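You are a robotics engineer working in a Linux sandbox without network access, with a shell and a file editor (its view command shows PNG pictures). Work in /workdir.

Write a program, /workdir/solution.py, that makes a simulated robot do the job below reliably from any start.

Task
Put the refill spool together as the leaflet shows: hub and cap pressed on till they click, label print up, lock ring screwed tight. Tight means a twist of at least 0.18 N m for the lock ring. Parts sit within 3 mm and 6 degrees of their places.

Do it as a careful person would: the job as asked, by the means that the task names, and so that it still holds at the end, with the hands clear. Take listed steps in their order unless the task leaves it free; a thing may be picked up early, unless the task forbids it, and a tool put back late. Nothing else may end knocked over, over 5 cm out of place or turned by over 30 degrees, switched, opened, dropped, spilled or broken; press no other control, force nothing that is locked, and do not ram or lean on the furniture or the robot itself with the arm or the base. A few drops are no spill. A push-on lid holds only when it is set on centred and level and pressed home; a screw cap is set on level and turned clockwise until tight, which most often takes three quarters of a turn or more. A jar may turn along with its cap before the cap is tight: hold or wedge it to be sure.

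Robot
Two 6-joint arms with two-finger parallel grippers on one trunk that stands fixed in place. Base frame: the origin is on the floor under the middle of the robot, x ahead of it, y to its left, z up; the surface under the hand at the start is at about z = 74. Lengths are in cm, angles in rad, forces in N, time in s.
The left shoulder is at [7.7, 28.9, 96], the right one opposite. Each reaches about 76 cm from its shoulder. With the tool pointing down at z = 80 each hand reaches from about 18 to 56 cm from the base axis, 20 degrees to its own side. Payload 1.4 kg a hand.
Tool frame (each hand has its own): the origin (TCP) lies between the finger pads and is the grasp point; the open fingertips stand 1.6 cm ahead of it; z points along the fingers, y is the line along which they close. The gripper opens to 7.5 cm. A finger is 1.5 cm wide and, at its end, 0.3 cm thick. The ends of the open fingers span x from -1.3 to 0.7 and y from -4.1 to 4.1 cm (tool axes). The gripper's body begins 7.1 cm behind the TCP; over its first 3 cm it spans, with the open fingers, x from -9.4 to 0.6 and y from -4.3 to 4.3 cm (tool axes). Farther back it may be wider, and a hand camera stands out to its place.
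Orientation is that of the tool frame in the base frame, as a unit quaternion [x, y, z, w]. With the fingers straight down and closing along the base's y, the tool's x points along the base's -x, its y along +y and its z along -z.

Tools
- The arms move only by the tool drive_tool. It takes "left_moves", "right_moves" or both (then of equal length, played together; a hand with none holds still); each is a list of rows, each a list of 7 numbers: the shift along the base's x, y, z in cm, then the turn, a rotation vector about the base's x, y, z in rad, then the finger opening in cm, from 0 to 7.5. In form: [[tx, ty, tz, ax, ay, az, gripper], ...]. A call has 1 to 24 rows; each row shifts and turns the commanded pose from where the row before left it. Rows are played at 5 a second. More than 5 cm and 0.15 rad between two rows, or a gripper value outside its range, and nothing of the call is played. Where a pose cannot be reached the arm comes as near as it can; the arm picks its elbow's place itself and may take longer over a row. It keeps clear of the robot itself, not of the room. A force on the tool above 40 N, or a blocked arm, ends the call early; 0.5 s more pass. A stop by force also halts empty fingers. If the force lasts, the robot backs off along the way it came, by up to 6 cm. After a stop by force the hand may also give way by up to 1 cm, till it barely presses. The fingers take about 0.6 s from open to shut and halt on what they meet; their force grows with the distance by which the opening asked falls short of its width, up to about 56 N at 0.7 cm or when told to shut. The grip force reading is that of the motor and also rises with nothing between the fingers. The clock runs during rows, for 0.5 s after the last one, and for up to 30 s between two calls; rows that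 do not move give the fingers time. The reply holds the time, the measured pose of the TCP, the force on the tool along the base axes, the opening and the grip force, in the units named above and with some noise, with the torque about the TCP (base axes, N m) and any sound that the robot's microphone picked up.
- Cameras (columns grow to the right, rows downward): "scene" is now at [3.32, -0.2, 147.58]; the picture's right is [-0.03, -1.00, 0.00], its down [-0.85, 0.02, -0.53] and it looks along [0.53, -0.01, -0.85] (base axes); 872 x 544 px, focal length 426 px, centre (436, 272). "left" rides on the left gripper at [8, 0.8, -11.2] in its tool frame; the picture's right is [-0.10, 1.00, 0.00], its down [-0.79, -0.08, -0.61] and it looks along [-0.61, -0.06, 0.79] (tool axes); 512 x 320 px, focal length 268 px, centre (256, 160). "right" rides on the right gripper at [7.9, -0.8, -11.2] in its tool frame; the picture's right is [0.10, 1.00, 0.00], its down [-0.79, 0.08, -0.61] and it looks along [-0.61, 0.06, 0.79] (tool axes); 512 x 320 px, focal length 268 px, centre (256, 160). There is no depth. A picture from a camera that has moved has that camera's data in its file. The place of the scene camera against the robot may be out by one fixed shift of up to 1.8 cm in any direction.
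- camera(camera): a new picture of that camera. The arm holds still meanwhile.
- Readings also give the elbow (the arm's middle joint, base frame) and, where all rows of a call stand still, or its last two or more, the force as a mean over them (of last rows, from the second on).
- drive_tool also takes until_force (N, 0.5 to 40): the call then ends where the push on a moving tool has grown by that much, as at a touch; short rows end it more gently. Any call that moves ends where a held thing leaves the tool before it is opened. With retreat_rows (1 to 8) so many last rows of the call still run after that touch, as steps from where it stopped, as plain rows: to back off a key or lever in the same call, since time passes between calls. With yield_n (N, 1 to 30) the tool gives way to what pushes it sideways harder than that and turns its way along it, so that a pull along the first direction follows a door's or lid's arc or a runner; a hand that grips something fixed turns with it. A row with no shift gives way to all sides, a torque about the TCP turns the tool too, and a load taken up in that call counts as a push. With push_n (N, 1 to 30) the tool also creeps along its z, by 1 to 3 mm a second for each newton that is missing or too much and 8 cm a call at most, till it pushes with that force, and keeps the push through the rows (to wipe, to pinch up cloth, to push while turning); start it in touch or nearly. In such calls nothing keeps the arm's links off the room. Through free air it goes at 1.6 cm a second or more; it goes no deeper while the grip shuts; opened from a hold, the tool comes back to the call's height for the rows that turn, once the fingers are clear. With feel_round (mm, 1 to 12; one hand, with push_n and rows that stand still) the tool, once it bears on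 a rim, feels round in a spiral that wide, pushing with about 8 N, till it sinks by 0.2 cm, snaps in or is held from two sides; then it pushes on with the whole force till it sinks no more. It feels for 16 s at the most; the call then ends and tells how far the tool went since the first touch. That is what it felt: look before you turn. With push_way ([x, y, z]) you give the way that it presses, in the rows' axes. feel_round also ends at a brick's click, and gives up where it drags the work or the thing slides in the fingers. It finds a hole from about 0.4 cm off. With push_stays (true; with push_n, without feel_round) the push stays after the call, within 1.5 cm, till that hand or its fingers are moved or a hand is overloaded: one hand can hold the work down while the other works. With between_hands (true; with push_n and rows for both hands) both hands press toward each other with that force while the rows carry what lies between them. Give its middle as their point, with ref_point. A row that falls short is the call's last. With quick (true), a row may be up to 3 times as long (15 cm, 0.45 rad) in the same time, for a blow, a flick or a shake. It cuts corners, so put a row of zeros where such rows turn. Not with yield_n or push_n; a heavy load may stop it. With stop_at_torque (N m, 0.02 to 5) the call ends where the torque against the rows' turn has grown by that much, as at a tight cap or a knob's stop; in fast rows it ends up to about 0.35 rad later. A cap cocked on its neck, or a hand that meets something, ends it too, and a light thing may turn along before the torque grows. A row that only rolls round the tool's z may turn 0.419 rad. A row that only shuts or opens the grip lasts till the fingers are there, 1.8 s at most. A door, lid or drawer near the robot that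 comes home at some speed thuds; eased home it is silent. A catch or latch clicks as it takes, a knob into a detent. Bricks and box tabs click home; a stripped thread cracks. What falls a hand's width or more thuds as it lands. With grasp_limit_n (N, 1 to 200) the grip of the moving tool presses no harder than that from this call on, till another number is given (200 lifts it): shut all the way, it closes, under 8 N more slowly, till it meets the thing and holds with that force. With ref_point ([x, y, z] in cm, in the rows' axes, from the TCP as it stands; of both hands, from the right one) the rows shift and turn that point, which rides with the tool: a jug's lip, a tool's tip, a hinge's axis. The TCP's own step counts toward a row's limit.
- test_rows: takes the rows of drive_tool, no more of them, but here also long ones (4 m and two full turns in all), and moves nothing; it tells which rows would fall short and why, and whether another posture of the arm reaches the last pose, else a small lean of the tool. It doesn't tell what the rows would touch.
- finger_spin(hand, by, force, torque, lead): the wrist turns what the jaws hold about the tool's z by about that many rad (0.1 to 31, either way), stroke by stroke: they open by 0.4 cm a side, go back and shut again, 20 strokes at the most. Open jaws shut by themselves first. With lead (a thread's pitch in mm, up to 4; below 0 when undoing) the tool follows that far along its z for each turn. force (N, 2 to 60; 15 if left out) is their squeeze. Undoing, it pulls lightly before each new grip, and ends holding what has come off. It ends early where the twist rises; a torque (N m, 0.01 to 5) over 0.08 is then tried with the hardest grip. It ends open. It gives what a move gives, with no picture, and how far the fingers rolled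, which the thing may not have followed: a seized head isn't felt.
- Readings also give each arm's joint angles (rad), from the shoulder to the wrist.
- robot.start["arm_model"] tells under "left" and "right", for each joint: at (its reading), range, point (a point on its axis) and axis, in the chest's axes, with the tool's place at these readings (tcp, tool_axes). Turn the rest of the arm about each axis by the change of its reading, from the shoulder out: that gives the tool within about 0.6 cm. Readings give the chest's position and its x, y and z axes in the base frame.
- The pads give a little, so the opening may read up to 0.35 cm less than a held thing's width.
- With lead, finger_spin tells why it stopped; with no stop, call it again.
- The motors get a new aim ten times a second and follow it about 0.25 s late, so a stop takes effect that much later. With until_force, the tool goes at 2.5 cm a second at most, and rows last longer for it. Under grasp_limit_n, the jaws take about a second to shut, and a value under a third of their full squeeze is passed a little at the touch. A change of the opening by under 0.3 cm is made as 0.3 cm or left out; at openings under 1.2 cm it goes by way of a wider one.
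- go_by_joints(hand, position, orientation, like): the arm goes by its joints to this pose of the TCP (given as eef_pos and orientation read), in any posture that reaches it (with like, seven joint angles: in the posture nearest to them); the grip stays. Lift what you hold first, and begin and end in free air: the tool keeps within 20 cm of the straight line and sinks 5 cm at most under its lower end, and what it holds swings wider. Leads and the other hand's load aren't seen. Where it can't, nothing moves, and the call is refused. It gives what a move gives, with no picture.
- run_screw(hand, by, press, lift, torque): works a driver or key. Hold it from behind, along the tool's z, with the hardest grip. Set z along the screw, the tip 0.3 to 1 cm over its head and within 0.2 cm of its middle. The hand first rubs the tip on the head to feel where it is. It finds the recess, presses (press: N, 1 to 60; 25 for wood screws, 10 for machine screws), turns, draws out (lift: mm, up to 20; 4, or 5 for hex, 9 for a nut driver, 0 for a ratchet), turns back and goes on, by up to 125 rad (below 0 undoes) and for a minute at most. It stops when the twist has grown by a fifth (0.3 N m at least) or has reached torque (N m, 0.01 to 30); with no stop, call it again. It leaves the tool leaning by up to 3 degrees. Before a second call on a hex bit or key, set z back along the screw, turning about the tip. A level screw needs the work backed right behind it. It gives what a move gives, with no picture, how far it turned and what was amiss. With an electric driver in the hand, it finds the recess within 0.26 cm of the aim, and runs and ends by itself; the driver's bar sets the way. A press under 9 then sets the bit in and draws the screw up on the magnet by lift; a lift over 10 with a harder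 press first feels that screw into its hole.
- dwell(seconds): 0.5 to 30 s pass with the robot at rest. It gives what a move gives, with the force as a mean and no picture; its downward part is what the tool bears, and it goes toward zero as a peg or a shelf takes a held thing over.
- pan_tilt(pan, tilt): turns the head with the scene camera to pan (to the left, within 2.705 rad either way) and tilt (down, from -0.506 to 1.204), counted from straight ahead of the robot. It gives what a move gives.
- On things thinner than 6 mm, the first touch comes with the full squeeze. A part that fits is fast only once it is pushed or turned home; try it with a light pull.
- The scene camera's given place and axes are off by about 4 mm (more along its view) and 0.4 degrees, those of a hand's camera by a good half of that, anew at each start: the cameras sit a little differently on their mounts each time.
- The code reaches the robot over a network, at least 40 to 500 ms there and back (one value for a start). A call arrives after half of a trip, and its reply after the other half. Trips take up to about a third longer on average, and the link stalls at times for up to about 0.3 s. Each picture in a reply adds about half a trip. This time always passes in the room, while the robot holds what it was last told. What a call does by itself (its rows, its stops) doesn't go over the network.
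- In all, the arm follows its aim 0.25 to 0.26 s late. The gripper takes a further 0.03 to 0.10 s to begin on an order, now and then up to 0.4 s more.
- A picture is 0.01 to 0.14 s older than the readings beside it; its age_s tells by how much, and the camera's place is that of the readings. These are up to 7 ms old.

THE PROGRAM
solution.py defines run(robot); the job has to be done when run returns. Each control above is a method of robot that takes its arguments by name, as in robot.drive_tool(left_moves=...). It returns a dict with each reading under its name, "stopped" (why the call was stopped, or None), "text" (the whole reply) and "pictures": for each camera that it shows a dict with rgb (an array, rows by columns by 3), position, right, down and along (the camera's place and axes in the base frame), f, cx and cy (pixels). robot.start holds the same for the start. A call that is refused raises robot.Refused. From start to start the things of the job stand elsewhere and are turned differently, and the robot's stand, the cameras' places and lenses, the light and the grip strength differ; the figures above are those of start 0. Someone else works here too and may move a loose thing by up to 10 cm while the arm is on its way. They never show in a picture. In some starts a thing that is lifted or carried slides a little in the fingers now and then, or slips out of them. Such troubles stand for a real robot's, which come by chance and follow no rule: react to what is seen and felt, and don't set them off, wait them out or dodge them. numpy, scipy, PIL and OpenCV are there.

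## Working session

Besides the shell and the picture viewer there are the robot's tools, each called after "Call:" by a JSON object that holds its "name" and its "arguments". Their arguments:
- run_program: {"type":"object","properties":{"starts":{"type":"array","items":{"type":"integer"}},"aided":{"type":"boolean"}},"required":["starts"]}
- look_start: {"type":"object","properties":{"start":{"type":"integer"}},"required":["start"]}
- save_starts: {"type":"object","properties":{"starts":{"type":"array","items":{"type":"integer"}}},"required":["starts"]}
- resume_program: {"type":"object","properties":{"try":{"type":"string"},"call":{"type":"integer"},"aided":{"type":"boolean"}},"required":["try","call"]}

Start 0 reads:
time_s: 0.0
left_eef_pos: [31.68, 10.58, 95.52]
left_orientation: [0.002, 1.0, -0.008, 0.003]
left_wrist_force: [0.5, 0.4, -0.1]
left_ft_torque: [-0.01, 0.0, 0.06]
left_opening: 7.49
left_grip_force: 0.0
left_joint angles: [0.571, 0.319, 0.0, 1.55, 1.257, 1.562, 0.565]
left_elbow: [14.7, 24.4, 121.09]
right_eef_pos: [33.92, -20.23, 95.41]
right_orientation: [-0.001, 1.0, 0.004, 0.002]
right_wrist_force: [-0.7, -0.9, 0.1]
right_ft_torque: [-0.02, -0.01, -0.02]
right_opening: 7.49
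right_grip_force: 0.0
right_joint angles: [0.29, 0.248, 0.0, 1.648, 1.241, 1.562, 0.288]
right_elbow: [14.1, -27.59, 121.6]
chest position: [0.01, 0.0, 96.0]
chest axes: [[1.0, 0.0, 0.0], [0.0, 1.0, 0.0], [0.0, 0.0, 1.0]]
head pan, tilt: [-0.026, 1.011]
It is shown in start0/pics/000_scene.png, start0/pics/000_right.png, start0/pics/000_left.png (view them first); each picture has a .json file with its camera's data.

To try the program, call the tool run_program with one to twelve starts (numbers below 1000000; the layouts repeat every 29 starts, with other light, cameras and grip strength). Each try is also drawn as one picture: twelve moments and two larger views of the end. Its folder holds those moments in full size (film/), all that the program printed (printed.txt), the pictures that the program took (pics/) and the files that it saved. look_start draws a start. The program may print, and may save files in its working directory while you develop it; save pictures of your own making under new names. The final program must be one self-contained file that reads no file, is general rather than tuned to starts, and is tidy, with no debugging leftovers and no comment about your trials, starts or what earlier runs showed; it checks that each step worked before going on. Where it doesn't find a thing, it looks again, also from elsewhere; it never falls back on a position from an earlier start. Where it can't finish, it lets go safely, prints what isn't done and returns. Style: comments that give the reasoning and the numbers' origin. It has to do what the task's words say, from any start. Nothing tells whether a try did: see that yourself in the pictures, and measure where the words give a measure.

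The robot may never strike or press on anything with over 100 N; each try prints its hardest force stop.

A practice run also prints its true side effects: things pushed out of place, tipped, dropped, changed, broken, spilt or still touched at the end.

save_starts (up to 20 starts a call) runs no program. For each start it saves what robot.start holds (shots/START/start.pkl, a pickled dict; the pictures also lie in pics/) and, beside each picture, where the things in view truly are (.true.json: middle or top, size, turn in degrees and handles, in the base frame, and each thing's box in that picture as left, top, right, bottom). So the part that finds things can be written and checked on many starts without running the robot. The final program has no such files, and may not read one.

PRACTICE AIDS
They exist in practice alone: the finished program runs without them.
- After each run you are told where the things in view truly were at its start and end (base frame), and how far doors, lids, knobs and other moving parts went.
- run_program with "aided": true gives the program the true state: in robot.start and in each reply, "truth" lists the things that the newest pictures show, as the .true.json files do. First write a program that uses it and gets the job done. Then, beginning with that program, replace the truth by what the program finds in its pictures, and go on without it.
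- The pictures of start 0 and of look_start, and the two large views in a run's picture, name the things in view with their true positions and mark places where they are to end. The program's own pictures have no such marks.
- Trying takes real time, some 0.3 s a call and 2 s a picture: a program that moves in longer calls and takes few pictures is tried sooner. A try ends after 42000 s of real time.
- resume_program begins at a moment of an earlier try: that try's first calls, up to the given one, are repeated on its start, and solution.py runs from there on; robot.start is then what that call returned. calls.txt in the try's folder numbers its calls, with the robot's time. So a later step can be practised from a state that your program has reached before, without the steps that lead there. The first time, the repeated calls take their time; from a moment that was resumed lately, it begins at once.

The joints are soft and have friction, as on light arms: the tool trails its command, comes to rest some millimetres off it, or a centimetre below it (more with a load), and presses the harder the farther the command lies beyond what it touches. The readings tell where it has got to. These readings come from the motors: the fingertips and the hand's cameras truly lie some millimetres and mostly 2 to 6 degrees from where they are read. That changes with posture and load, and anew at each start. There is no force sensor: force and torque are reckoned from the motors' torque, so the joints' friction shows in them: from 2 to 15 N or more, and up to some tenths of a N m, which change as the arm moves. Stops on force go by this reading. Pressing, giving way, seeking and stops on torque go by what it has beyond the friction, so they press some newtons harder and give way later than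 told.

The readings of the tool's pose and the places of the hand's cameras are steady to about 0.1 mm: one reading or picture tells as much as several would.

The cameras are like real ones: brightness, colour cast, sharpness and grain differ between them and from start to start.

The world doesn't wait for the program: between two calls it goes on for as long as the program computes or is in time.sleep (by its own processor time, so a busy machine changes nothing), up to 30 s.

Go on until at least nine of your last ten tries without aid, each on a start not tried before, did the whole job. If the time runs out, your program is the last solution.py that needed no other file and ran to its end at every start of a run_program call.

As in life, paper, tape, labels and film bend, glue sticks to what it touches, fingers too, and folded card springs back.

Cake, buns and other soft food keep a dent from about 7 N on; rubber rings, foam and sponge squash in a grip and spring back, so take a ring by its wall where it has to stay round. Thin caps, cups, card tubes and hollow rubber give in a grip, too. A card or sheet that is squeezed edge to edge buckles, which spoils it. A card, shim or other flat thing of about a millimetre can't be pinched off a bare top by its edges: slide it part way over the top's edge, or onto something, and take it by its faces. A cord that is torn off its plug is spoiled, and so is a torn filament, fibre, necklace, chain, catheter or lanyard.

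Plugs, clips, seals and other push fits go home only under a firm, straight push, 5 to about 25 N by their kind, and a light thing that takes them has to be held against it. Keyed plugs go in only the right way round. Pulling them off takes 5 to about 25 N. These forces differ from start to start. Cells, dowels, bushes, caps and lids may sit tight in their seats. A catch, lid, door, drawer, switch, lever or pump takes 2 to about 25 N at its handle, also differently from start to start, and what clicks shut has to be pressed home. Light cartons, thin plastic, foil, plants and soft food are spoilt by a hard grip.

```bash
cd /workdir; ls -laR . | head -50; cat start0/pics/*.json; nproc; free -g; python3 -c "import cv2, scipy, numpy; print(cv2.__version__, scipy.__version__, numpy.__version__)"; pip list 2>/dev/null
```

```text
.:
total 16
drwxr-xr-x  4 agent agent 4096 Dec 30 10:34 .
drwxr-xr-x 22 root  root  4096 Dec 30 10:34 ..
drwxr-xr-x  2 agent agent 4096 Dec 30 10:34 pics
drwxr-xr-x  3 agent agent 4096 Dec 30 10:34 start0

./pics:
total 8
drwxr-xr-x 2 agent agent 4096 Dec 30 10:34 .
drwxr-xr-x 4 agent agent 4096 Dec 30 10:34 ..

./start0:
total 12
drwxr-xr-x 3 agent agent 4096 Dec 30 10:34 .
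drwxr-xr-x 4 agent agent 4096 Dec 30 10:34 ..
drwxr-xr-x 2 agent agent 4096 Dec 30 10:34 pics

./start0/pics:
total 1036
drwxr-xr-x 2 agent agent   4096 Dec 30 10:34 .
drwxr-xr-x 3 agent agent   4096 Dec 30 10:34 ..
-rw-r--r-- 1 agent agent    194 Jan  1  1970 000_left.json
-rw-r--r-- 1 agent agent 197526 Jan  1  1970 000_left.png
-rw-r--r-- 1 agent agent    194 Jan  1  1970 000_right.json
-rw-r--r-- 1 agent agent 239438 Jan  1  1970 000_right.png
-rw-r--r-- 1 agent agent    194 Jan  1  1970 000_scene.json
-rw-r--r-- 1 agent agent 594887 Jan  1  1970 000_scene.png
{"position": [23.6, 11.5, 106.7], "right": [0.1011, 0.9948, -0.014], "down": [0.7816, -0.0707, 0.6196], "along": [0.6154, -0.0735, -0.7848], "f": 267.9, "cx": 256.0, "cy": 160.0, "age_s": 0.027}{"position": [25.93, -21.26, 106.68], "right": [-0.0997, 0.995, 0.0097], "down": [0.7846, 0.0726, 0.6157], "along": [0.6119, 0.069, -0.788], "f": 267.9, "cx": 256.0, "cy": 160.0, "age_s": 0.037}{"position": [3.32, -0.2, 147.58], "right": [-0.0257, -0.9997, 0.0], "down": [-0.8465, 0.0217, -0.532], "along": [0.5318, -0.0137, -0.8468], "f": 426.0, "cx": 436.0, "cy": 272.0, "age_s": 0.042}2
               total        used        free      shared  buff/cache   available
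Mem:               3           0           3           0           0           3
Swap:              0           0           0
4.12.0 1.16.1 2.3.5
```

View /workdir/start0/pics/000_scene.png

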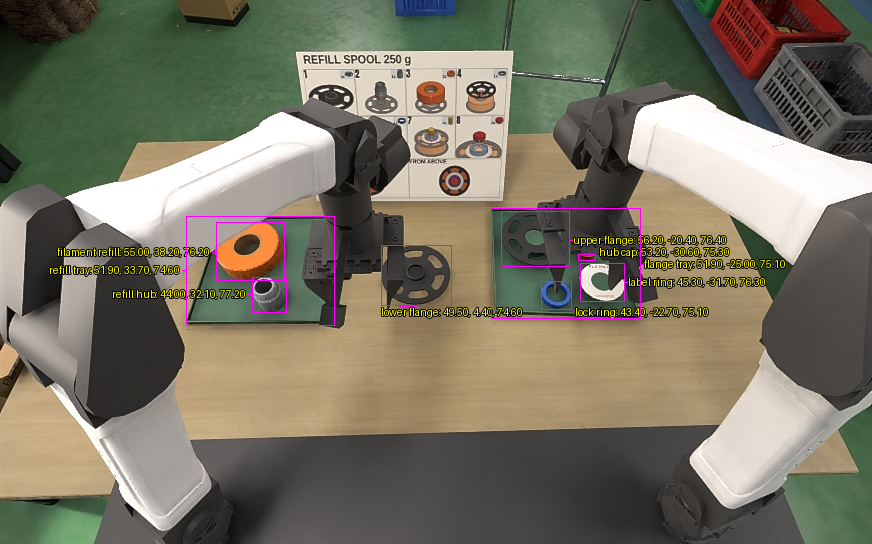

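View /workdir/start0/pics/000_right.png

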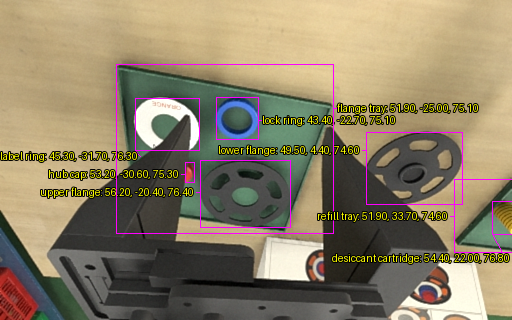

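View /workdir/start0/pics/000_left.png

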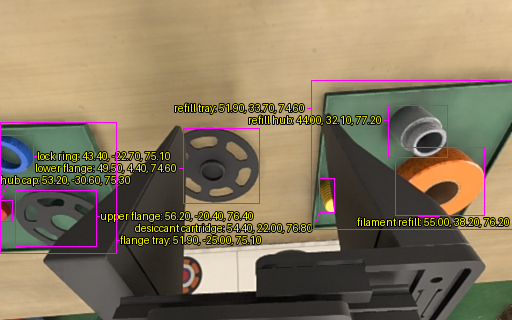

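Call:
{"name": "save_starts", "arguments": {"starts": [0,1,2,3,4,5,6,7,8,9,10,11,12,13,14,15,16,17,18,19]}}

```text
shots/0: start.pkl, pics/000_scene.true.json, pics/000_right.true.json, pics/000_left.true.json
shots/1: start.pkl, pics/000_scene.true.json, pics/000_right.true.json, pics/000_left.true.json
shots/2: start.pkl, pics/000_scene.true.json, pics/000_right.true.json, pics/000_left.true.json
shots/3: start.pkl, pics/000_scene.true.json, pics/000_right.true.json, pics/000_left.true.json
shots/4: start.pkl, pics/000_scene.true.json, pics/000_right.true.json, pics/000_left.true.json
shots/5: start.pkl, pics/000_scene.true.json, pics/000_right.true.json, pics/000_left.true.json
shots/6: start.pkl, pics/000_scene.true.json, pics/000_right.true.json, pics/000_left.true.json
shots/7: start.pkl, pics/000_scene.true.json, pics/000_right.true.json, pics/000_left.true.json
shots/8: start.pkl, pics/000_scene.true.json, pics/000_right.true.json, pics/000_left.true.json
shots/9: start.pkl, pics/000_scene.true.json, pics/000_right.true.json, pics/000_left.true.json
shots/10: start.pkl, pics/000_scene.true.json, pics/000_right.true.json, pics/000_left.true.json
shots/11: start.pkl, pics/000_scene.true.json, pics/000_right.true.json, pics/000_left.true.json
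shots/12: start.pkl, pics/000_scene.true.json, pics/000_right.true.json, pics/000_left.true.json
shots/13: start.pkl, pics/000_scene.true.json, pics/000_right.true.json, pics/000_left.true.json
shots/14: start.pkl, pics/000_scene.true.json, pics/000_right.true.json, pics/000_left.true.json
shots/15: start.pkl, pics/000_scene.true.json, pics/000_right.true.json, pics/000_left.true.json
shots/16: start.pkl, pics/000_scene.true.json, pics/000_right.true.json, pics/000_left.true.json
shots/17: start.pkl, pics/000_scene.true.json, pics/000_right.true.json, pics/000_left.true.json
shots/18: start.pkl, pics/000_scene.true.json, pics/000_right.true.json, pics/000_left.true.json
shots/19: start.pkl, pics/000_scene.true.json, pics/000_right.true.json, pics/000_left.true.json
```

```bash
cd /workdir; ls -R shots | head -30; cat shots/0/pics/*true.json 2>/dev/null || find shots/0
```

```text
shots:
0
1
10
11
12
13
14
15
16
17
18
19
2
3
4
5
6
7
8
9

shots/0:
pics
start.pkl

shots/0/pics:
000_left.json
000_left.png
000_left.true.json
{"time_s": 0.0, "things": [{"name": "lower flange", "centre": [49.5, 4.4, 74.6], "size": [14.0, 14.0, 1.2], "yaw": -85.0, "tilt": 0, "foot_top_z": [74.0, 75.2], "box": [183, 128, 259, 203]}, {"name": "filament refill", "centre": [55.0, 38.2, 76.2], "size": [12.4, 12.4, 3.6], "yaw": -91.0, "tilt": 0, "foot_top_z": [74.4, 78.0], "box": [395, 147, 484, 215]}, {"name": "upper flange", "centre": [56.2, -20.4, 76.4], "size": [14.0, 14.0, 0.4], "yaw": -94.0, "tilt": 0, "foot_top_z": [76.2, 76.6], "box": [15, 190, 96, 246]}, {"name": "label ring", "centre": [45.3, -31.7, 76.3], "size": [8.4, 8.4, 0.2], "yaw": -94.0, "tilt": 0, "foot_top_z": [76.2, 76.4]}, {"name": "desiccant cartridge", "centre": [54.4, 22.0, 76.8], "size": [2.9, 2.9, 4.8], "yaw": 5.0, "tilt":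 0, "foot_top_z": [74.4, 79.2], "box": [319, 178, 334, 212]}, {"name": "refill hub", "centre": [44.0, 32.1, 77.2], "size": [5.0, 5.0, 5.6], "yaw": 135.0, "tilt": 0, "foot_top_z": [74.4, 80.0], "box": [388, 105, 447, 157]}, {"name": "lock ring", "centre": [43.4, -22.7, 75.1], "size": [5.5, 5.5, 1.4], "yaw": 89.0, "tilt": 0, "foot_top_z": [74.4, 75.8], "box": [0, 135, 33, 173]}, {"name": "hub cap", "centre": [53.2, -30.6, 75.3], "size": [3.8, 3.8, 1.8], "yaw": 91.0, "tilt": 0, "foot_top_z": [74.4, 76.2], "box": [0, 200, 12, 221]}, {"name": "flange tray", "centre": [51.9, -25.0, 75.1], "size": [27.0, 25.5, 2.2], "yaw": -94.0, "tilt": 0, "foot_top_z": [74.0, 76.2], "box": [0, 122, 116, 253]}, {"name": "refill tray", "centre": [51.9, 33.7, 74.6], "size": [27.0, 25.5, 1.2], "yaw": -91.0, "tilt": 0, "foot_top_z": [74.0, 75.2], "box": [311, 80, 512, 229]}]}{"time_s": 0.0, "things": [{"name": "lower flange", "centre": [49.5, 4.4, 74.6], "size": [14.0, 14.0, 1.2], "yaw": -85.0, "tilt": 0, "foot_top_z": [74.0, 75.2], "box": [366, 132, 462, 204]}, {"name": "filament refill", "centre": [55.0, 38.2, 76.2], "size": [12.4, 12.4, 3.6], "yaw": -91.0, "tilt": 0, "foot_top_z": [74.4, 78.0]}, {"name": "upper flange", "centre": [56.2, -20.4, 76.4], "size": [14.0, 14.0, 0.4], "yaw": -94.0, "tilt": 0, "foot_top_z": [76.2, 76.6], "box": [200, 160, 290, 227]}, {"name": "label ring", "centre": [45.3, -31.7, 76.3], "size": [8.4, 8.4, 0.2], "yaw": -94.0, "tilt": 0, "foot_top_z": [76.2, 76.4], "box": [135, 98, 199, 150]}, {"name": "desiccant cartridge", "centre": [54.4, 22.0, 76.8], "size": [2.9, 2.9, 4.8], "yaw": 5.0, "tilt": 0, "foot_top_z": [74.4, 79.2], "box": [492, 201, 512, 234]}, {"name": "refill hub", "centre": [44.0, 32.1, 77.2], "size": [5.0, 5.0, 5.6], "yaw": 135.0, "tilt": 0, "foot_top_z":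 [74.4, 80.0]}, {"name": "lock ring", "centre": [43.4, -22.7, 75.1], "size": [5.5, 5.5, 1.4], "yaw": 89.0, "tilt": 0, "foot_top_z": [74.4, 75.8], "box": [216, 97, 258, 139]}, {"name": "hub cap", "centre": [53.2, -30.6, 75.3], "size": [3.8, 3.8, 1.8], "yaw": 91.0, "tilt": 0, "foot_top_z": [74.4, 76.2], "box": [185, 162, 194, 182]}, {"name": "flange tray", "centre": [51.9, -25.0, 75.1], "size": [27.0, 25.5, 2.2], "yaw": -94.0, "tilt": 0, "foot_top_z": [74.0, 76.2], "box": [116, 64, 333, 233]}, {"name": "refill tray", "centre": [51.9, 33.7, 74.6], "size": [27.0, 25.5, 1.2], "yaw": -91.0, "tilt": 0, "foot_top_z": [74.0, 75.2], "box": [454, 179, 512, 252]}]}{"time_s": 0.0, "things": [{"name": "lower flange", "centre": [49.5, 4.4, 74.6], "size": [14.0, 14.0, 1.2], "yaw": -85.0, "tilt": 0, "foot_top_z": [74.0, 75.2], "box": [381, 245, 451, 305]}, {"name": "filament refill", "centre": [55.0, 38.2, 76.2], "size": [12.4, 12.4, 3.6], "yaw": -91.0, "tilt": 0, "foot_top_z": [74.4, 78.0], "box": [216, 222, 284, 280]}, {"name": "upper flange", "centre": [56.2, -20.4, 76.4], "size": [14.0, 14.0, 0.4], "yaw": -94.0, "tilt": 0, "foot_top_z": [76.2, 76.6], "box": [501, 211, 569, 266]}, {"name": "label ring", "centre": [45.3, -31.7, 76.3], "size": [8.4, 8.4, 0.2], "yaw": -94.0, "tilt": 0, "foot_top_z": [76.2, 76.4], "box": [580, 263, 624, 301]}, {"name": "desiccant cartridge", "centre": [54.4, 22.0, 76.8], "size": [2.9, 2.9, 4.8], "yaw": 5.0, "tilt": 0, "foot_top_z": [74.4, 79.2]}, {"name": "refill hub", "centre": [44.0, 32.1, 77.2], "size": [5.0, 5.0, 5.6], "yaw": 135.0, "tilt": 0, "foot_top_z": [74.4, 80.0], "box": [252, 277, 286, 312]}, {"name": "lock ring", "centre": [43.4, -22.7, 75.1], "size": [5.5, 5.5, 1.4], "yaw": 89.0, "tilt": 0, "foot_top_z": [74.4, 75.8], "box": [541, 281, 571,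 309]}, {"name": "hub cap", "centre": [53.2, -30.6, 75.3], "size": [3.8, 3.8, 1.8], "yaw": 91.0, "tilt": 0, "foot_top_z": [74.4, 76.2], "box": [578, 254, 595, 260]}, {"name": "flange tray", "centre": [51.9, -25.0, 75.1], "size": [27.0, 25.5, 2.2], "yaw": -94.0, "tilt": 0, "foot_top_z": [74.0, 76.2], "box": [491, 208, 640, 318]}, {"name": "refill tray", "centre": [51.9, 33.7, 74.6], "size": [27.0, 25.5, 1.2], "yaw": -91.0, "tilt": 0, "foot_top_z": [74.0, 75.2], "box": [186, 216, 334, 325]}]}
```

```bash
cd /workdir; cat > /tmp/a.py <<'E'
import pickle, json, numpy as np
from PIL import Image
s=pickle.load(open('shots/0/start.pkl','rb'))
for k,v in s.items():
    if k=='pictures':
        for c,p in v.items(): print(c,{a:(b if a!='rgb' else b.shape) for a,b in p.items()})
    else: print(k,repr(v))
for i in range(20):
    t=json.load(open(f'shots/{i}/pics/000_scene.true.json'))
    print(i)
    for th in t['things']:
        print('   ',th['name'],th['centre'],th['size'],th['yaw'],th['tilt'],th['foot_top_z'])
    if i>5: break
ims=[Image.fromarray(pickle.load(open(f'shots/{i}/start.pkl','rb'))['pictures']['scene']['rgb']) for i in range(20)]
for b in range(0,20,6):
    W=Image.new('RGB',(872*2,544*3))
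    for j,im in enumerate(ims[b:b+6]):
        W.paste(im,((j%2)*872,(j//2)*544))
    W.save(f'/tmp/sheet{b//6}.png')
E
python3 /tmp/a.py
```

```text
stopped None
text 'time_s: 0.0\nleft_eef_pos: [31.68, 10.58, 95.52]\nleft_orientation: [0.002, 1.0, -0.008, 0.003]\nleft_wrist_force: [0.5, 0.4, -0.1]\nleft_ft_torque: [-0.01, 0.0, 0.06]\nleft_opening: 7.49\nleft_grip_force: 0.0\nleft_joint angles: [0.571, 0.319, 0.0, 1.55, 1.257, 1.562, 0.565]\nleft_elbow: [14.7, 24.4, 121.09]\nright_eef_pos: [33.92, -20.23, 95.41]\nright_orientation: [-0.001, 1.0, 0.004, 0.002]\nright_wrist_force: [-0.7, -0.9, 0.1]\nright_ft_torque: [-0.02, -0.01, -0.02]\nright_opening: 7.49\nright_grip_force: 0.0\nright_joint angles: [0.29, 0.248, 0.0, 1.648, 1.241, 1.562, 0.288]\nright_elbow: [14.1, -27.59, 121.6]\nchest position: [0.01, 0.0, 96.0]\nchest axes: [[1.0, 0.0, 0.0], [0.0, 1.0, 0.0], [0.0, 0.0, 1.0]]\nhead pan, tilt: [-0.026, 1.011]'
time_s 0.0
left_eef_pos [31.68, 10.58, 95.52]
left_orientation [0.002, 1.0, -0.008, 0.003]
left_wrist_force [0.5, 0.4, -0.1]
left_ft_torque [-0.01, 0.0, 0.06]
left_opening 7.49
left_grip_force 0.0
left_joint angles [0.571, 0.319, 0.0, 1.55, 1.257, 1.562, 0.565]
left_elbow [14.7, 24.4, 121.09]
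right_eef_pos [33.92, -20.23, 95.41]
right_orientation [-0.001, 1.0, 0.004, 0.002]
right_wrist_force [-0.7, -0.9, 0.1]
right_ft_torque [-0.02, -0.01, -0.02]
right_opening 7.49
right_grip_force 0.0
right_joint angles [0.29, 0.248, 0.0, 1.648, 1.241, 1.562, 0.288]
right_elbow [14.1, -27.59, 121.6]
chest position [0.01, 0.0, 96.0]
chest axes [[1.0, 0.0, 0.0], [0.0, 1.0, 0.0], [0.0, 0.0, 1.0]]
head pan, tilt [-0.026, 1.011]
scene {'position': array([  3.32,  -0.2 , 147.58]), 'right': array([-0.0257, -0.9997,  0.    ]), 'down': array([-0.8465,  0.0217, -0.532 ]), 'along': array([ 0.5318, -0.0137, -0.8468]), 'f': 426.0, 'cx': 436.0, 'cy': 272.0, 'age_s': 0.042, 'rgb': (544, 872, 3)}
right {'position': array([ 25.93, -21.26, 106.68]), 'right': array([-0.0997,  0.995 ,  0.0097]), 'down': array([0.7846, 0.0726, 0.6157]), 'along': array([ 0.6119,  0.069 , -0.788 ]), 'f': 267.9, 'cx': 256.0, 'cy': 160.0, 'age_s': 0.037, 'rgb': (320, 512, 3)}
left {'position': array([ 23.6,  11.5, 106.7]), 'right': array([ 0.1011,  0.9948, -0.014 ]), 'down': array([ 0.7816, -0.0707,  0.6196]), 'along': array([ 0.6154, -0.0735, -0.7848]), 'f': 267.9, 'cx': 256.0, 'cy': 160.0, 'age_s': 0.027, 'rgb': (320, 512, 3)}
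arm_model {'left': {'at': [0.5702, 0.31974, 0.00017, 1.5502, 1.25699, 1.56172, 0.56618], 'range': [[-2.58309, 3.01942], [-1.53589, 2.05949], [0.0, 0.0], [0.03491, 3.05433], [-1.53589, 1.53589], [0.03491, 3.10669], [-2.05949, 2.05949]], 'point': [[6.0, 30.0, -4.09], [7.68, 28.92, 0.0], [7.68, 28.92, 0.0], [14.67, 24.44, 25.06], [35.86, 10.85, 23.58], [39.28, 8.66, 16.24], [35.98, 10.74, 12.65]], 'axis': [[0.0, 0.0, -1.0], [0.5397, 0.8418, 0.0], [0.0, 0.0, 0.0], [0.5397, 0.8418, 0.0], [0.5397, 0.8418, 0.0], [0.8417, -0.5397, 0.0148], [-0.0075, 0.0156, 0.9999]], 'slides': [False, False, False, False, False, False, False], 'tcp': [31.68, 10.55, -0.48], 'tool_axes': [[-1.0, 0.004, -0.0076], [0.0041, 0.9999, -0.0156], [0.0075, -0.0156, -0.9999]]}, 'right': {'at': [0.29042, 0.24819, 0.0, 1.64742, 1.24023, 1.56294, 0.28868], 'range': [[-2.58309, 3.01942], [-1.53589, 2.05949], [0.0, 0.0], [0.03491, 3.05433], [-1.53589, 1.53589], [0.03491, 3.10669], [-2.05949, 2.05949]], 'point': [[6.0, -30.0, -4.09], [7.92, -29.42, 0.0], [7.92, -29.42, 0.0], [14.13, -27.57, 25.59], [38.21, -20.37, 23.46], [42.04, -19.23, 16.08], [38.26, -20.33, 12.53]], 'axis': [[0.0, 0.0, 1.0], [-0.2864, 0.9581, 0.0], [0.0, 0.0, 0.0], [-0.2864, 0.9581, 0.0], [-0.2864, 0.9581, 0.0], [-0.9581, -0.2864, -0.0056], [0.0031, 0.0092, -1.0]], 'slides': [False, False, False, False, False, False, False], 'tcp': [33.9, -20.21, -0.59], 'tool_axes': [[-1.0, -0.0018, -0.0032], [-0.0018, 1.0, 0.0092], [0.0031, 0.0092, -1.0]]}}
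0
    lower flange [49.5, 4.4, 74.6] [14.0, 14.0, 1.2] -85.0 0 [74.0, 75.2]
    filament refill [55.0, 38.2, 76.2] [12.4, 12.4, 3.6] -91.0 0 [74.4, 78.0]
    upper flange [56.2, -20.4, 76.4] [14.0, 14.0, 0.4] -94.0 0 [76.2, 76.6]
    label ring [45.3, -31.7, 76.3] [8.4, 8.4, 0.2] -94.0 0 [76.2, 76.4]
    desiccant cartridge [54.4, 22.0, 76.8] [2.9, 2.9, 4.8] 5.0 0 [74.4, 79.2]
    refill hub [44.0, 32.1, 77.2] [5.0, 5.0, 5.6] 135.0 0 [74.4, 80.0]
    lock ring [43.4, -22.7, 75.1] [5.5, 5.5, 1.4] 89.0 0 [74.4, 75.8]
    hub cap [53.2, -30.6, 75.3] [3.8, 3.8, 1.8] 91.0 0 [74.4, 76.2]
    flange tray [51.9, -25.0, 75.1] [27.0, 25.5, 2.2] -94.0 0 [74.0, 76.2]
    refill tray [51.9, 33.7, 74.6] [27.0, 25.5, 1.2] -91.0 0 [74.0, 75.2]
1
    lower flange [51.5, 14.3, 74.6] [14.0, 14.0, 1.2] 171.0 0 [74.0, 75.2]
    filament refill [61.9, 42.9, 76.2] [12.4, 12.4, 3.6] -88.0 0 [74.4, 78.0]
    upper flange [61.5, -18.7, 76.4] [14.0, 14.0, 0.4] -89.0 0 [76.2, 76.6]
    label ring [51.5, -30.9, 76.3] [8.4, 8.4, 0.2] -89.0 0 [76.2, 76.4]
    desiccant cartridge [54.9, 31.1, 76.8] [2.9, 2.9, 4.8] 1.0 0 [74.4, 79.2]
    refill hub [48.2, 38.2, 77.2] [5.0, 5.0, 5.6] -24.0 0 [74.4, 80.0]
    lock ring [43.3, -3.0, 74.7] [5.5, 5.5, 1.4] 154.0 0 [74.0, 75.4]
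    hub cap [61.1, -34.6, 75.3] [3.8, 3.8, 1.8] -53.0 0 [74.4, 76.2]
    flange tray [57.6, -23.6, 75.1] [27.0, 25.5, 2.2] -89.0 0 [74.0, 76.2]
    refill tray [56.1, 41.4, 74.6] [27.0, 25.5, 1.2] -87.0 0 [74.0, 75.2]
2
    lower flange [52.4, 10.8, 74.6] [14.0, 14.0, 1.2] -161.0 0 [74.0, 75.2]
    filament refill [58.6, 48.3, 76.2] [12.4, 12.4, 3.6] -88.0 0 [74.4, 78.0]
    upper flange [61.8, -14.7, 76.4] [14.0, 14.0, 0.4] -91.0 0 [76.2, 76.6]
    label ring [51.4, -26.4, 76.3] [8.4, 8.4, 0.2] -91.0 0 [76.2, 76.4]
    desiccant cartridge [55.4, 37.1, 76.8] [2.9, 2.9, 4.8] 105.0 0 [74.4, 79.2]
    refill hub [45.9, 42.0, 77.2] [5.0, 5.0, 5.6] 150.0 0 [74.4, 80.0]
    lock ring [34.3, -14.8, 74.7] [5.5, 5.5, 1.4] -55.0 0 [74.0, 75.4]
    hub cap [59.9, -30.3, 75.3] [3.8, 3.8, 1.8] -148.0 0 [74.4, 76.2]
    flange tray [57.7, -19.4, 75.1] [27.0, 25.5, 2.2] -91.0 0 [74.0, 76.2]
    refill tray [55.7, 43.7, 74.6] [27.0, 25.5, 1.2] -88.0 0 [74.0, 75.2]
3
    lower flange [50.5, 5.2, 74.6] [14.0, 14.0, 1.2] 67.0 0 [74.0, 75.2]
    filament refill [52.6, 47.9, 76.2] [12.4, 12.4, 3.6] -86.0 0 [74.4, 78.0]
    upper flange [53.9, -15.5, 76.4] [14.0, 14.0, 0.4] -87.0 0 [76.2, 76.6]
    label ring [44.3, -28.0, 76.3] [8.4, 8.4, 0.2] -87.0 0 [76.2, 76.4]
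    desiccant cartridge [50.8, 36.0, 76.8] [2.9, 2.9, 4.8] -102.0 0 [74.4, 79.2]
    refill hub [41.4, 40.3, 77.2] [5.0, 5.0, 5.6] 79.0 0 [74.4, 80.0]
    lock ring [40.2, -10.9, 75.1] [5.5, 5.5, 1.4] 152.0 0 [74.4, 75.8]
    hub cap [65.0, -31.5, 75.2] [3.8, 3.8, 1.8] -103.0 12 [73.8, 76.5]
    flange tray [50.1, -20.5, 75.1] [27.0, 25.5, 2.2] -87.0 0 [74.0, 76.2]
    refill tray [49.9, 43.2, 74.6] [27.0, 25.5, 1.2] -86.0 0 [74.0, 75.2]
4
    lower flange [50.5, 4.2, 74.6] [14.0, 14.0, 1.2] -170.0 0 [74.0, 75.2]
    filament refill [55.9, 36.7, 76.2] [12.4, 12.4, 3.6] -93.0 0 [74.4, 78.0]
    upper flange [56.7, -29.4, 76.4] [14.0, 14.0, 0.4] -97.0 0 [76.2, 76.6]
    label ring [45.0, -40.0, 76.3] [8.4, 8.4, 0.2] -97.0 0 [76.2, 76.4]
    desiccant cartridge [53.0, 27.1, 76.8] [2.9, 2.9, 4.8] 39.0 0 [74.4, 79.2]
    refill hub [43.3, 30.9, 77.2] [5.0, 5.0, 5.6] 178.0 0 [74.4, 80.0]
    lock ring [40.2, -10.5, 74.7] [5.5, 5.5, 1.4] 23.0 0 [74.0, 75.4]
    hub cap [63.3, -11.7, 74.9] [3.8, 3.8, 1.8] 162.0 0 [74.0, 75.8]
    refill tray [52.7, 32.4, 74.6] [27.0, 25.5, 1.2] -93.0 0 [74.0, 75.2]
    flange tray [52.1, -33.6, 75.1] [27.0, 25.5, 2.2] -97.0 0 [74.0, 76.2]
5
    lower flange [49.8, 6.9, 74.6] [14.0, 14.0, 1.2] 0.0 0 [74.0, 75.2]
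    filament refill [56.4, 42.7, 76.2] [12.4, 12.4, 3.6] 73.0 0 [74.4, 78.0]
    upper flange [55.0, -25.4, 76.4] [14.0, 14.0, 0.4] -92.0 0 [76.2, 76.6]
    label ring [44.5, -37.1, 76.3] [8.4, 8.4, 0.2] -92.0 0 [76.2, 76.4]
    desiccant cartridge [52.9, 26.9, 76.8] [2.9, 2.9, 4.8] -145.0 0 [74.4, 79.2]
    refill hub [44.3, 27.6, 77.2] [5.0, 5.0, 5.6] -86.0 0 [74.4, 80.0]
    lock ring [37.1, -8.8, 74.7] [5.5, 5.5, 1.4] 178.0 0 [74.0, 75.4]
    hub cap [60.4, -40.1, 75.3] [3.8, 3.8, 1.8] -77.0 0 [74.4, 76.2]
    flange tray [50.9, -30.1, 75.1] [27.0, 25.5, 2.2] -92.0 0 [74.0, 76.2]
    refill tray [50.8, 35.5, 74.6] [27.0, 25.5, 1.2] -86.0 0 [74.0, 75.2]
6
    lower flange [49.7, -2.2, 74.6] [14.0, 14.0, 1.2] -93.0 0 [74.0, 75.2]
    filament refill [57.3, 35.2, 76.2] [12.4, 12.4, 3.6] 16.0 0 [74.4, 78.0]
    upper flange [56.0, -25.7, 76.4] [14.0, 14.0, 0.4] -90.0 0 [76.2, 76.6]
    label ring [45.8, -37.7, 76.3] [8.4, 8.4, 0.2] -90.0 0 [76.2, 76.4]
    desiccant cartridge [51.6, 18.0, 76.8] [2.9, 2.9, 4.8] 6.0 0 [74.4, 79.2]
    refill hub [43.6, 35.0, 77.2] [5.0, 5.0, 5.6] 56.0 0 [74.4, 80.0]
    lock ring [30.5, -21.7, 74.7] [5.5, 5.5, 1.4] -41.0 0 [74.0, 75.4]
    hub cap [56.1, -36.5, 75.3] [3.8, 3.8, 1.8] 2.0 0 [74.4, 76.2]
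    refill tray [51.4, 28.0, 74.6] [27.0, 25.5, 1.2] -88.0 0 [74.0, 75.2]Traceback (most recent call last):
  File "/tmp/a.py", line 12, in <module>
    print('   ',th['name'],th['centre'],th['size'],th['yaw'],th['tilt'],th['foot_top_z'])
                                        ~~^^^^^^^^
KeyError: 'size'
```

View /tmp/sheet0.png

```text
The path /tmp/sheet0.png does not exist. Please provide a valid path.
```

Call:
{"name": "save_starts", "arguments": {"starts": [20,21,22,23,24,25,26,27,28]}}

```text
shots/20: start.pkl, pics/000_scene.true.json, pics/000_right.true.json, pics/000_left.true.json
shots/21: start.pkl, pics/000_scene.true.json, pics/000_right.true.json, pics/000_left.true.json
shots/22: start.pkl, pics/000_scene.true.json, pics/000_right.true.json, pics/000_left.true.json
shots/23: start.pkl, pics/000_scene.true.json, pics/000_right.true.json, pics/000_left.true.json
shots/24: start.pkl, pics/000_scene.true.json, pics/000_right.true.json, pics/000_left.true.json
shots/25: start.pkl, pics/000_scene.true.json, pics/000_right.true.json, pics/000_left.true.json
shots/26: start.pkl, pics/000_scene.true.json, pics/000_right.true.json, pics/000_left.true.json
shots/27: start.pkl, pics/000_scene.true.json, pics/000_right.true.json, pics/000_left.true.json
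shots/28: start.pkl, pics/000_scene.true.json, pics/000_right.true.json, pics/000_left.true.json
```

```bash
cd /workdir; cat > /tmp/a.py <<'E'
import pickle, json, numpy as np
from PIL import Image
for i in range(29):
    d={}
    for c in ('scene','left','right'):
        t=json.load(open(f'shots/{i}/pics/000_{c}.true.json'))
        for th in t['things']:
            if 'size' in th: d[th['name']]=th
            else: print('   ??',th)
    short={'lower flange':'LF','filament refill':'RF','upper flange':'UF','label ring':'LB','desiccant cartridge':'DC','refill hub':'HUB','lock ring':'LR','hub cap':'CAP','flange tray':'FT','refill tray':'RT'}
    print(i,' '.join(f"{short.get(k,k)}({v['centre'][0]:.0f},{v['centre'][1]:.0f},{v['foot_top_z'][0]}{',t'+str(v['tilt']) if v['tilt'] else ''})" for k,v in sorted(d.items())))
ims=[Image.fromarray(pickle.load(open(f'shots/{i}/start.pkl','rb'))['pictures']['scene']['rgb']) for i in range(29)]
for b in range(0,29,6):
    W=Image.new('RGB',(872*2,400*3))
    for j,im in enumerate(ims[b:b+6]):
        W.paste(im.crop((0,0,872,400)),((j%2)*872,(j//2)*400))
    W.save(f'/tmp/sheet{b//6}.png')
E
python3 /tmp/a.py
```

```text
0 DC(54,22,74.4) RF(55,38,74.4) FT(52,-25,74.0) CAP(53,-31,74.4) LB(45,-32,76.2) LR(43,-23,74.4) LF(50,4,74.0) HUB(44,32,74.4) RT(52,34,74.0) UF(56,-20,76.2)
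1 DC(55,31,74.4) RF(62,43,74.4) FT(58,-24,74.0) CAP(61,-35,74.4) LB(52,-31,76.2) LR(43,-3,74.0) LF(52,14,74.0) HUB(48,38,74.4) RT(56,41,74.0) UF(62,-19,76.2)
2 DC(55,37,74.4) RF(59,48,74.4) FT(58,-19,74.0) CAP(60,-30,74.4) LB(51,-26,76.2) LR(34,-15,74.0) LF(52,11,74.0) HUB(46,42,74.4) RT(56,44,74.0) UF(62,-15,76.2)
3 DC(51,36,74.4) RF(53,48,74.4) FT(50,-20,74.0) CAP(65,-32,73.8,t12) LB(44,-28,76.2) LR(40,-11,74.4) LF(50,5,74.0) HUB(41,40,74.4) RT(50,43,74.0) UF(54,-16,76.2)
4 DC(53,27,74.4) RF(56,37,74.4) FT(52,-34,74.0) CAP(63,-12,74.0) LB(45,-40,76.2) LR(40,-10,74.0) LF(50,4,74.0) HUB(43,31,74.4) RT(53,32,74.0) UF(57,-29,76.2)
5 DC(53,27,74.4) RF(56,43,74.4) FT(51,-30,74.0) CAP(60,-40,74.4) LB(44,-37,76.2) LR(37,-9,74.0) LF(50,7,74.0) HUB(44,28,74.4) RT(51,36,74.0) UF(55,-25,76.2)
   ?? {'name': 'near end flap', 'centre': [40.0, 73.5, 74.1], 'handles': [[40.0, 69.4, 76.4]], 'moves': 'turns', 'axis': [1.0, 0.0, 0.0], 'pivot': [40.0, 78.2, 71.5], 'now': 150.0, 'shut_open': [0.0, 170.0], 'box': [83, 216, 127, 285]}
   ?? {'name': 'near end flap', 'centre': [40.0, 73.5, 74.1], 'handles': [[40.0, 69.4, 76.4]], 'moves': 'turns', 'axis': [1.0, 0.0, 0.0], 'pivot': [40.0, 78.2, 71.5], 'now': 150.0, 'shut_open': [0.0, 170.0], 'box': [424, 0, 512, 139]}
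   ?? {'name': 'near end flap', 'centre': [40.0, 73.5, 74.1], 'handles': [[40.0, 69.4, 76.4]], 'moves': 'turns', 'axis': [1.0, 0.0, 0.0], 'pivot': [40.0, 78.2, 71.5], 'now': 150.0, 'shut_open': [0.0, 170.0]}
6 DC(52,18,74.4) RF(57,35,74.4) FT(52,-30,74.0) CAP(56,-36,74.4) LB(46,-38,76.2) LR(30,-22,74.0) LF(50,-2,74.0) HUB(44,35,74.4) RT(51,28,74.0) UF(56,-26,76.2)
7 DC(53,30,74.0) RF(51,51,74.4) FT(50,-13,74.0) CAP(50,-31,74.0) LB(44,-21,76.2) LR(42,-4,74.4) LF(46,12,74.0) HUB(29,36,74.0) RT(53,46,74.0) UF(54,-8,76.2)
8 DC(60,24,74.4) RF(52,40,74.4) FT(51,-27,74.0) CAP(61,-32,74.4,t4) LB(45,-34,76.2) LR(42,-21,74.4) LF(46,1,74.0) HUB(42,29,74.4) RT(50,35,74.0) UF(55,-22,76.2)
9 DC(52,21,74.4) RF(54,37,74.4) FT(51,-26,74.0) CAP(65,-37,73.9,t12) LB(44,-33,76.2) LR(42,-23,74.4) LF(49,1,74.0) HUB(40,29,74.4) RT(50,29,74.0) UF(55,-21,76.2)
   ?? {'name': 'near end flap', 'centre': [40.0, 78.5, 74.1], 'handles': [[40.0, 74.4, 76.4]], 'moves': 'turns', 'axis': [1.0, 0.0, 0.0], 'pivot': [40.0, 83.2, 71.5], 'now': 150.0, 'shut_open': [0.0, 170.0], 'box': [92, 276, 131, 331]}
   ?? {'name': 'near end flap', 'centre': [40.0, 78.5, 74.1], 'handles': [[40.0, 74.4, 76.4]], 'moves': 'turns', 'axis': [1.0, 0.0, 0.0], 'pivot': [40.0, 83.2, 71.5], 'now': 150.0, 'shut_open': [0.0, 170.0], 'box': [430, 0, 512, 176]}
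   ?? {'name': 'near end flap', 'centre': [40.0, 78.5, 74.1], 'handles': [[40.0, 74.4, 76.4]], 'moves': 'turns', 'axis': [1.0, 0.0, 0.0], 'pivot': [40.0, 83.2, 71.5], 'now': 150.0, 'shut_open': [0.0, 170.0]}
10 DC(66,34,74.0) RF(52,45,74.4) FT(51,-24,74.0) CAP(66,-38,73.7,t12) LB(45,-31,76.2) LR(42,-22,74.4) LF(50,8,74.0) HUB(44,30,74.4) RT(52,38,74.0) UF(55,-19,76.2)
11 DC(56,22,74.4) RF(50,40,74.4) FT(52,-28,74.0) CAP(59,-38,74.4) LB(46,-36,76.2) LR(34,-7,74.0) LF(51,3,74.0) HUB(43,26,74.4) RT(51,33,74.0) UF(55,-23,76.2)
   ?? {'name': 'near end flap', 'centre': [40.0, 68.5, 74.1], 'handles': [[40.0, 64.4, 76.4]], 'moves': 'turns', 'axis': [1.0, 0.0, 0.0], 'pivot': [40.0, 73.2, 71.5], 'now': 150.0, 'shut_open': [0.0, 170.0], 'box': [31, 291, 100, 405]}
   ?? {'name': 'near end flap', 'centre': [40.0, 68.5, 74.1], 'handles': [[40.0, 64.4, 76.4]], 'moves': 'turns', 'axis': [1.0, 0.0, 0.0], 'pivot': [40.0, 73.2, 71.5], 'now': 150.0, 'shut_open': [0.0, 170.0], 'box': [370, 22, 451, 161]}
   ?? {'name': 'near end flap', 'centre': [40.0, 68.5, 74.1], 'handles': [[40.0, 64.4, 76.4]], 'moves': 'turns', 'axis': [1.0, 0.0, 0.0], 'pivot': [40.0, 73.2, 71.5], 'now': 150.0, 'shut_open': [0.0, 170.0]}
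12 DC(61,17,74.4) RF(56,33,74.4) FT(51,-30,74.0) CAP(58,-44,74.0) LB(46,-38,76.2) LR(42,-30,74.4) LF(47,1,74.0) HUB(45,23,74.4) RT(53,28,74.0) UF(54,-24,76.2)
   ?? {'name': 'near end flap', 'centre': [45.0, 78.5, 74.1], 'handles': [[45.0, 74.4, 76.4]], 'moves': 'turns', 'axis': [1.0, 0.0, 0.0], 'pivot': [45.0, 83.2, 71.5], 'now': 150.0, 'shut_open': [0.0, 170.0], 'box': [0, 343, 52, 447]}
   ?? {'name': 'near end flap', 'centre': [45.0, 78.5, 74.1], 'handles': [[45.0, 74.4, 76.4]], 'moves': 'turns', 'axis': [1.0, 0.0, 0.0], 'pivot': [45.0, 83.2, 71.5], 'now': 150.0, 'shut_open': [0.0, 170.0], 'box': [392, 53, 476, 182]}
   ?? {'name': 'near end flap', 'centre': [45.0, 78.5, 74.1], 'handles': [[45.0, 74.4, 76.4]], 'moves': 'turns', 'axis': [1.0, 0.0, 0.0], 'pivot': [45.0, 83.2, 71.5], 'now': 150.0, 'shut_open': [0.0, 170.0]}
13 DC(57,28,74.4) RF(57,44,74.4) FT(57,-26,74.0) CAP(67,-37,74.4) LB(51,-33,76.2) LR(34,-12,74.0) LF(55,14,74.0) HUB(48,32,74.4) RT(56,38,74.0) UF(61,-21,76.2)
14 DC(55,37,74.4) RF(54,47,74.4) FT(52,-20,74.0) CAP(59,-26,74.4) LB(45,-27,76.2) LR(43,-19,74.4) LF(52,12,74.0) HUB(44,35,74.4) RT(50,43,74.0) UF(56,-15,76.2)
   ?? {'name': 'near end flap', 'centre': [40.0, 78.5, 74.1], 'handles': [[40.0, 74.4, 76.4]], 'moves': 'turns', 'axis': [1.0, 0.0, 0.0], 'pivot': [40.0, 83.2, 71.5], 'now': 150.0, 'shut_open': [0.0, 170.0], 'box': [17, 293, 58, 360]}
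   ?? {'name': 'near end flap', 'centre': [40.0, 78.5, 74.1], 'handles': [[40.0, 74.4, 76.4]], 'moves': 'turns', 'axis': [1.0, 0.0, 0.0], 'pivot': [40.0, 83.2, 71.5], 'now': 150.0, 'shut_open': [0.0, 170.0], 'box': [439, 40, 512, 182]}
   ?? {'name': 'near end flap', 'centre': [40.0, 78.5, 74.1], 'handles': [[40.0, 74.4, 76.4]], 'moves': 'turns', 'axis': [1.0, 0.0, 0.0], 'pivot': [40.0, 83.2, 71.5], 'now': 150.0, 'shut_open': [0.0, 170.0]}
15 DC(52,31,74.4) RF(57,43,74.4) FT(52,-26,74.0) CAP(67,-37,74.0) LB(46,-33,76.2) LR(30,-16,74.0) LF(47,2,74.0) HUB(35,24,74.0) RT(53,37,74.0) UF(56,-21,76.2)
16 DC(51,36,74.4) RF(56,47,74.4) FT(53,-17,74.0) CAP(60,0,74.0) LB(47,-24,76.2) LR(29,-4,74.0) LF(48,16,74.0) HUB(34,36,74.0) refill spool leaflet(78,14,74.0) RT(53,42,74.0) UF(57,-12,76.2)
17 DC(57,26,74.4) RF(60,41,74.4) FT(55,-27,74.0) CAP(64,-38,74.4) LB(49,-34,76.2) LR(38,-8,74.0) LF(52,8,74.0) HUB(46,30,74.4) RT(55,34,74.0) UF(59,-22,76.2)
18 DC(58,42,74.4) RF(54,51,74.4) FT(50,-19,74.0) CAP(51,-30,74.4) LB(42,-24,76.2) LR(44,-11,74.4) LF(52,12,74.0) HUB(26,35,74.0) refill spool leaflet(78,17,74.0) RT(52,46,74.0) UF(55,-16,76.2)
19 DC(57,23,74.4) RF(56,34,74.4) FT(49,-28,74.0) CAP(58,-39,74.4) LB(42,-33,76.2) LR(41,-23,74.4) LF(53,2,74.0) HUB(42,32,74.4) RT(50,31,74.0) UF(54,-24,76.2)
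20 DC(64,20,74.4) RF(60,30,74.4) FT(52,-32,74.0) CAP(54,-43,74.4) LB(46,-40,76.2) LR(44,-12,74.0) LF(53,3,74.0) HUB(45,25,74.4) RT(54,29,74.0) UF(56,-28,76.2)
21 DC(50,30,74.4) RF(55,43,74.4) FT(50,-19,74.0) CAP(60,-29,74.4) LB(43,-26,76.2) LR(40,-18,74.4) LF(47,8,74.0) HUB(43,40,74.4) RT(51,41,74.0) UF(54,-15,76.2)
22 DC(55,27,74.4) RF(55,42,74.4) FT(52,-20,74.0) CAP(54,-32,74.4) LB(46,-28,76.2) LR(35,-16,74.0) LF(48,10,74.0) HUB(42,44,74.4) refill spool leaflet(77,10,74.0) RT(51,39,74.0) UF(56,-16,76.2)
23 DC(66,31,74.0) RF(53,39,74.4) FT(52,-26,74.0) CAP(52,-41,73.9,t12) LB(46,-33,76.2) LR(29,-15,74.0) LF(52,8,74.0) HUB(42,30,74.4) RT(50,34,74.0) UF(56,-21,76.2)
24 DC(54,18,74.4) RF(56,34,74.4) FT(50,-33,74.0) CAP(59,-43,74.3,t4) LB(43,-39,76.2) LR(36,-19,74.0) LF(48,-4,74.0) HUB(43,25,74.4) RT(51,28,74.0) UF(55,-29,76.2)
   ?? {'name': 'near end flap', 'centre': [45.0, 68.5, 74.1], 'handles': [[45.0, 64.4, 76.4]], 'moves': 'turns', 'axis': [1.0, 0.0, 0.0], 'pivot': [45.0, 73.2, 71.5], 'now': 150.0, 'shut_open': [0.0, 170.0], 'box': [88, 206, 132, 301]}
   ?? {'name': 'near end flap', 'centre': [45.0, 68.5, 74.1], 'handles': [[45.0, 64.4, 76.4]], 'moves': 'turns', 'axis': [1.0, 0.0, 0.0], 'pivot': [45.0, 73.2, 71.5], 'now': 150.0, 'shut_open': [0.0, 170.0], 'box': [408, 30, 494, 178]}
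   ?? {'name': 'near end flap', 'centre': [45.0, 68.5, 74.1], 'handles': [[45.0, 64.4, 76.4]], 'moves': 'turns', 'axis': [1.0, 0.0, 0.0], 'pivot': [45.0, 73.2, 71.5], 'now': 150.0, 'shut_open': [0.0, 170.0]}
25 DC(58,17,74.4) RF(62,30,74.4) FT(55,-37,74.0) CAP(60,-44,74.4) LB(51,-46,76.2) LR(36,-30,74.0) LF(52,-8,74.0) HUB(48,28,74.4) RT(57,27,74.0) UF(57,-32,76.2)
26 RF(51,42,74.4) FT(52,-22,74.0) CAP(57,-40,74.0) LB(46,-29,76.2) LR(44,-19,74.4) LF(48,8,74.0) HUB(44,28,74.4) RT(51,35,74.0) UF(55,-16,76.2)
27 DC(61,37,74.4) RF(54,49,74.4) FT(52,-23,74.0) CAP(59,-33,74.4) LB(46,-31,76.2) LR(40,-2,74.0) LF(53,2,74.0) HUB(33,31,74.0) RT(52,42,74.0) UF(56,-18,76.2)
28 RF(53,42,74.4) FT(52,-29,74.0) CAP(58,-36,74.4) LB(45,-36,76.2) LR(34,-9,74.0) LF(47,8,74.0) HUB(32,31,74.0) RT(53,36,74.0) UF(56,-24,76.2)
```

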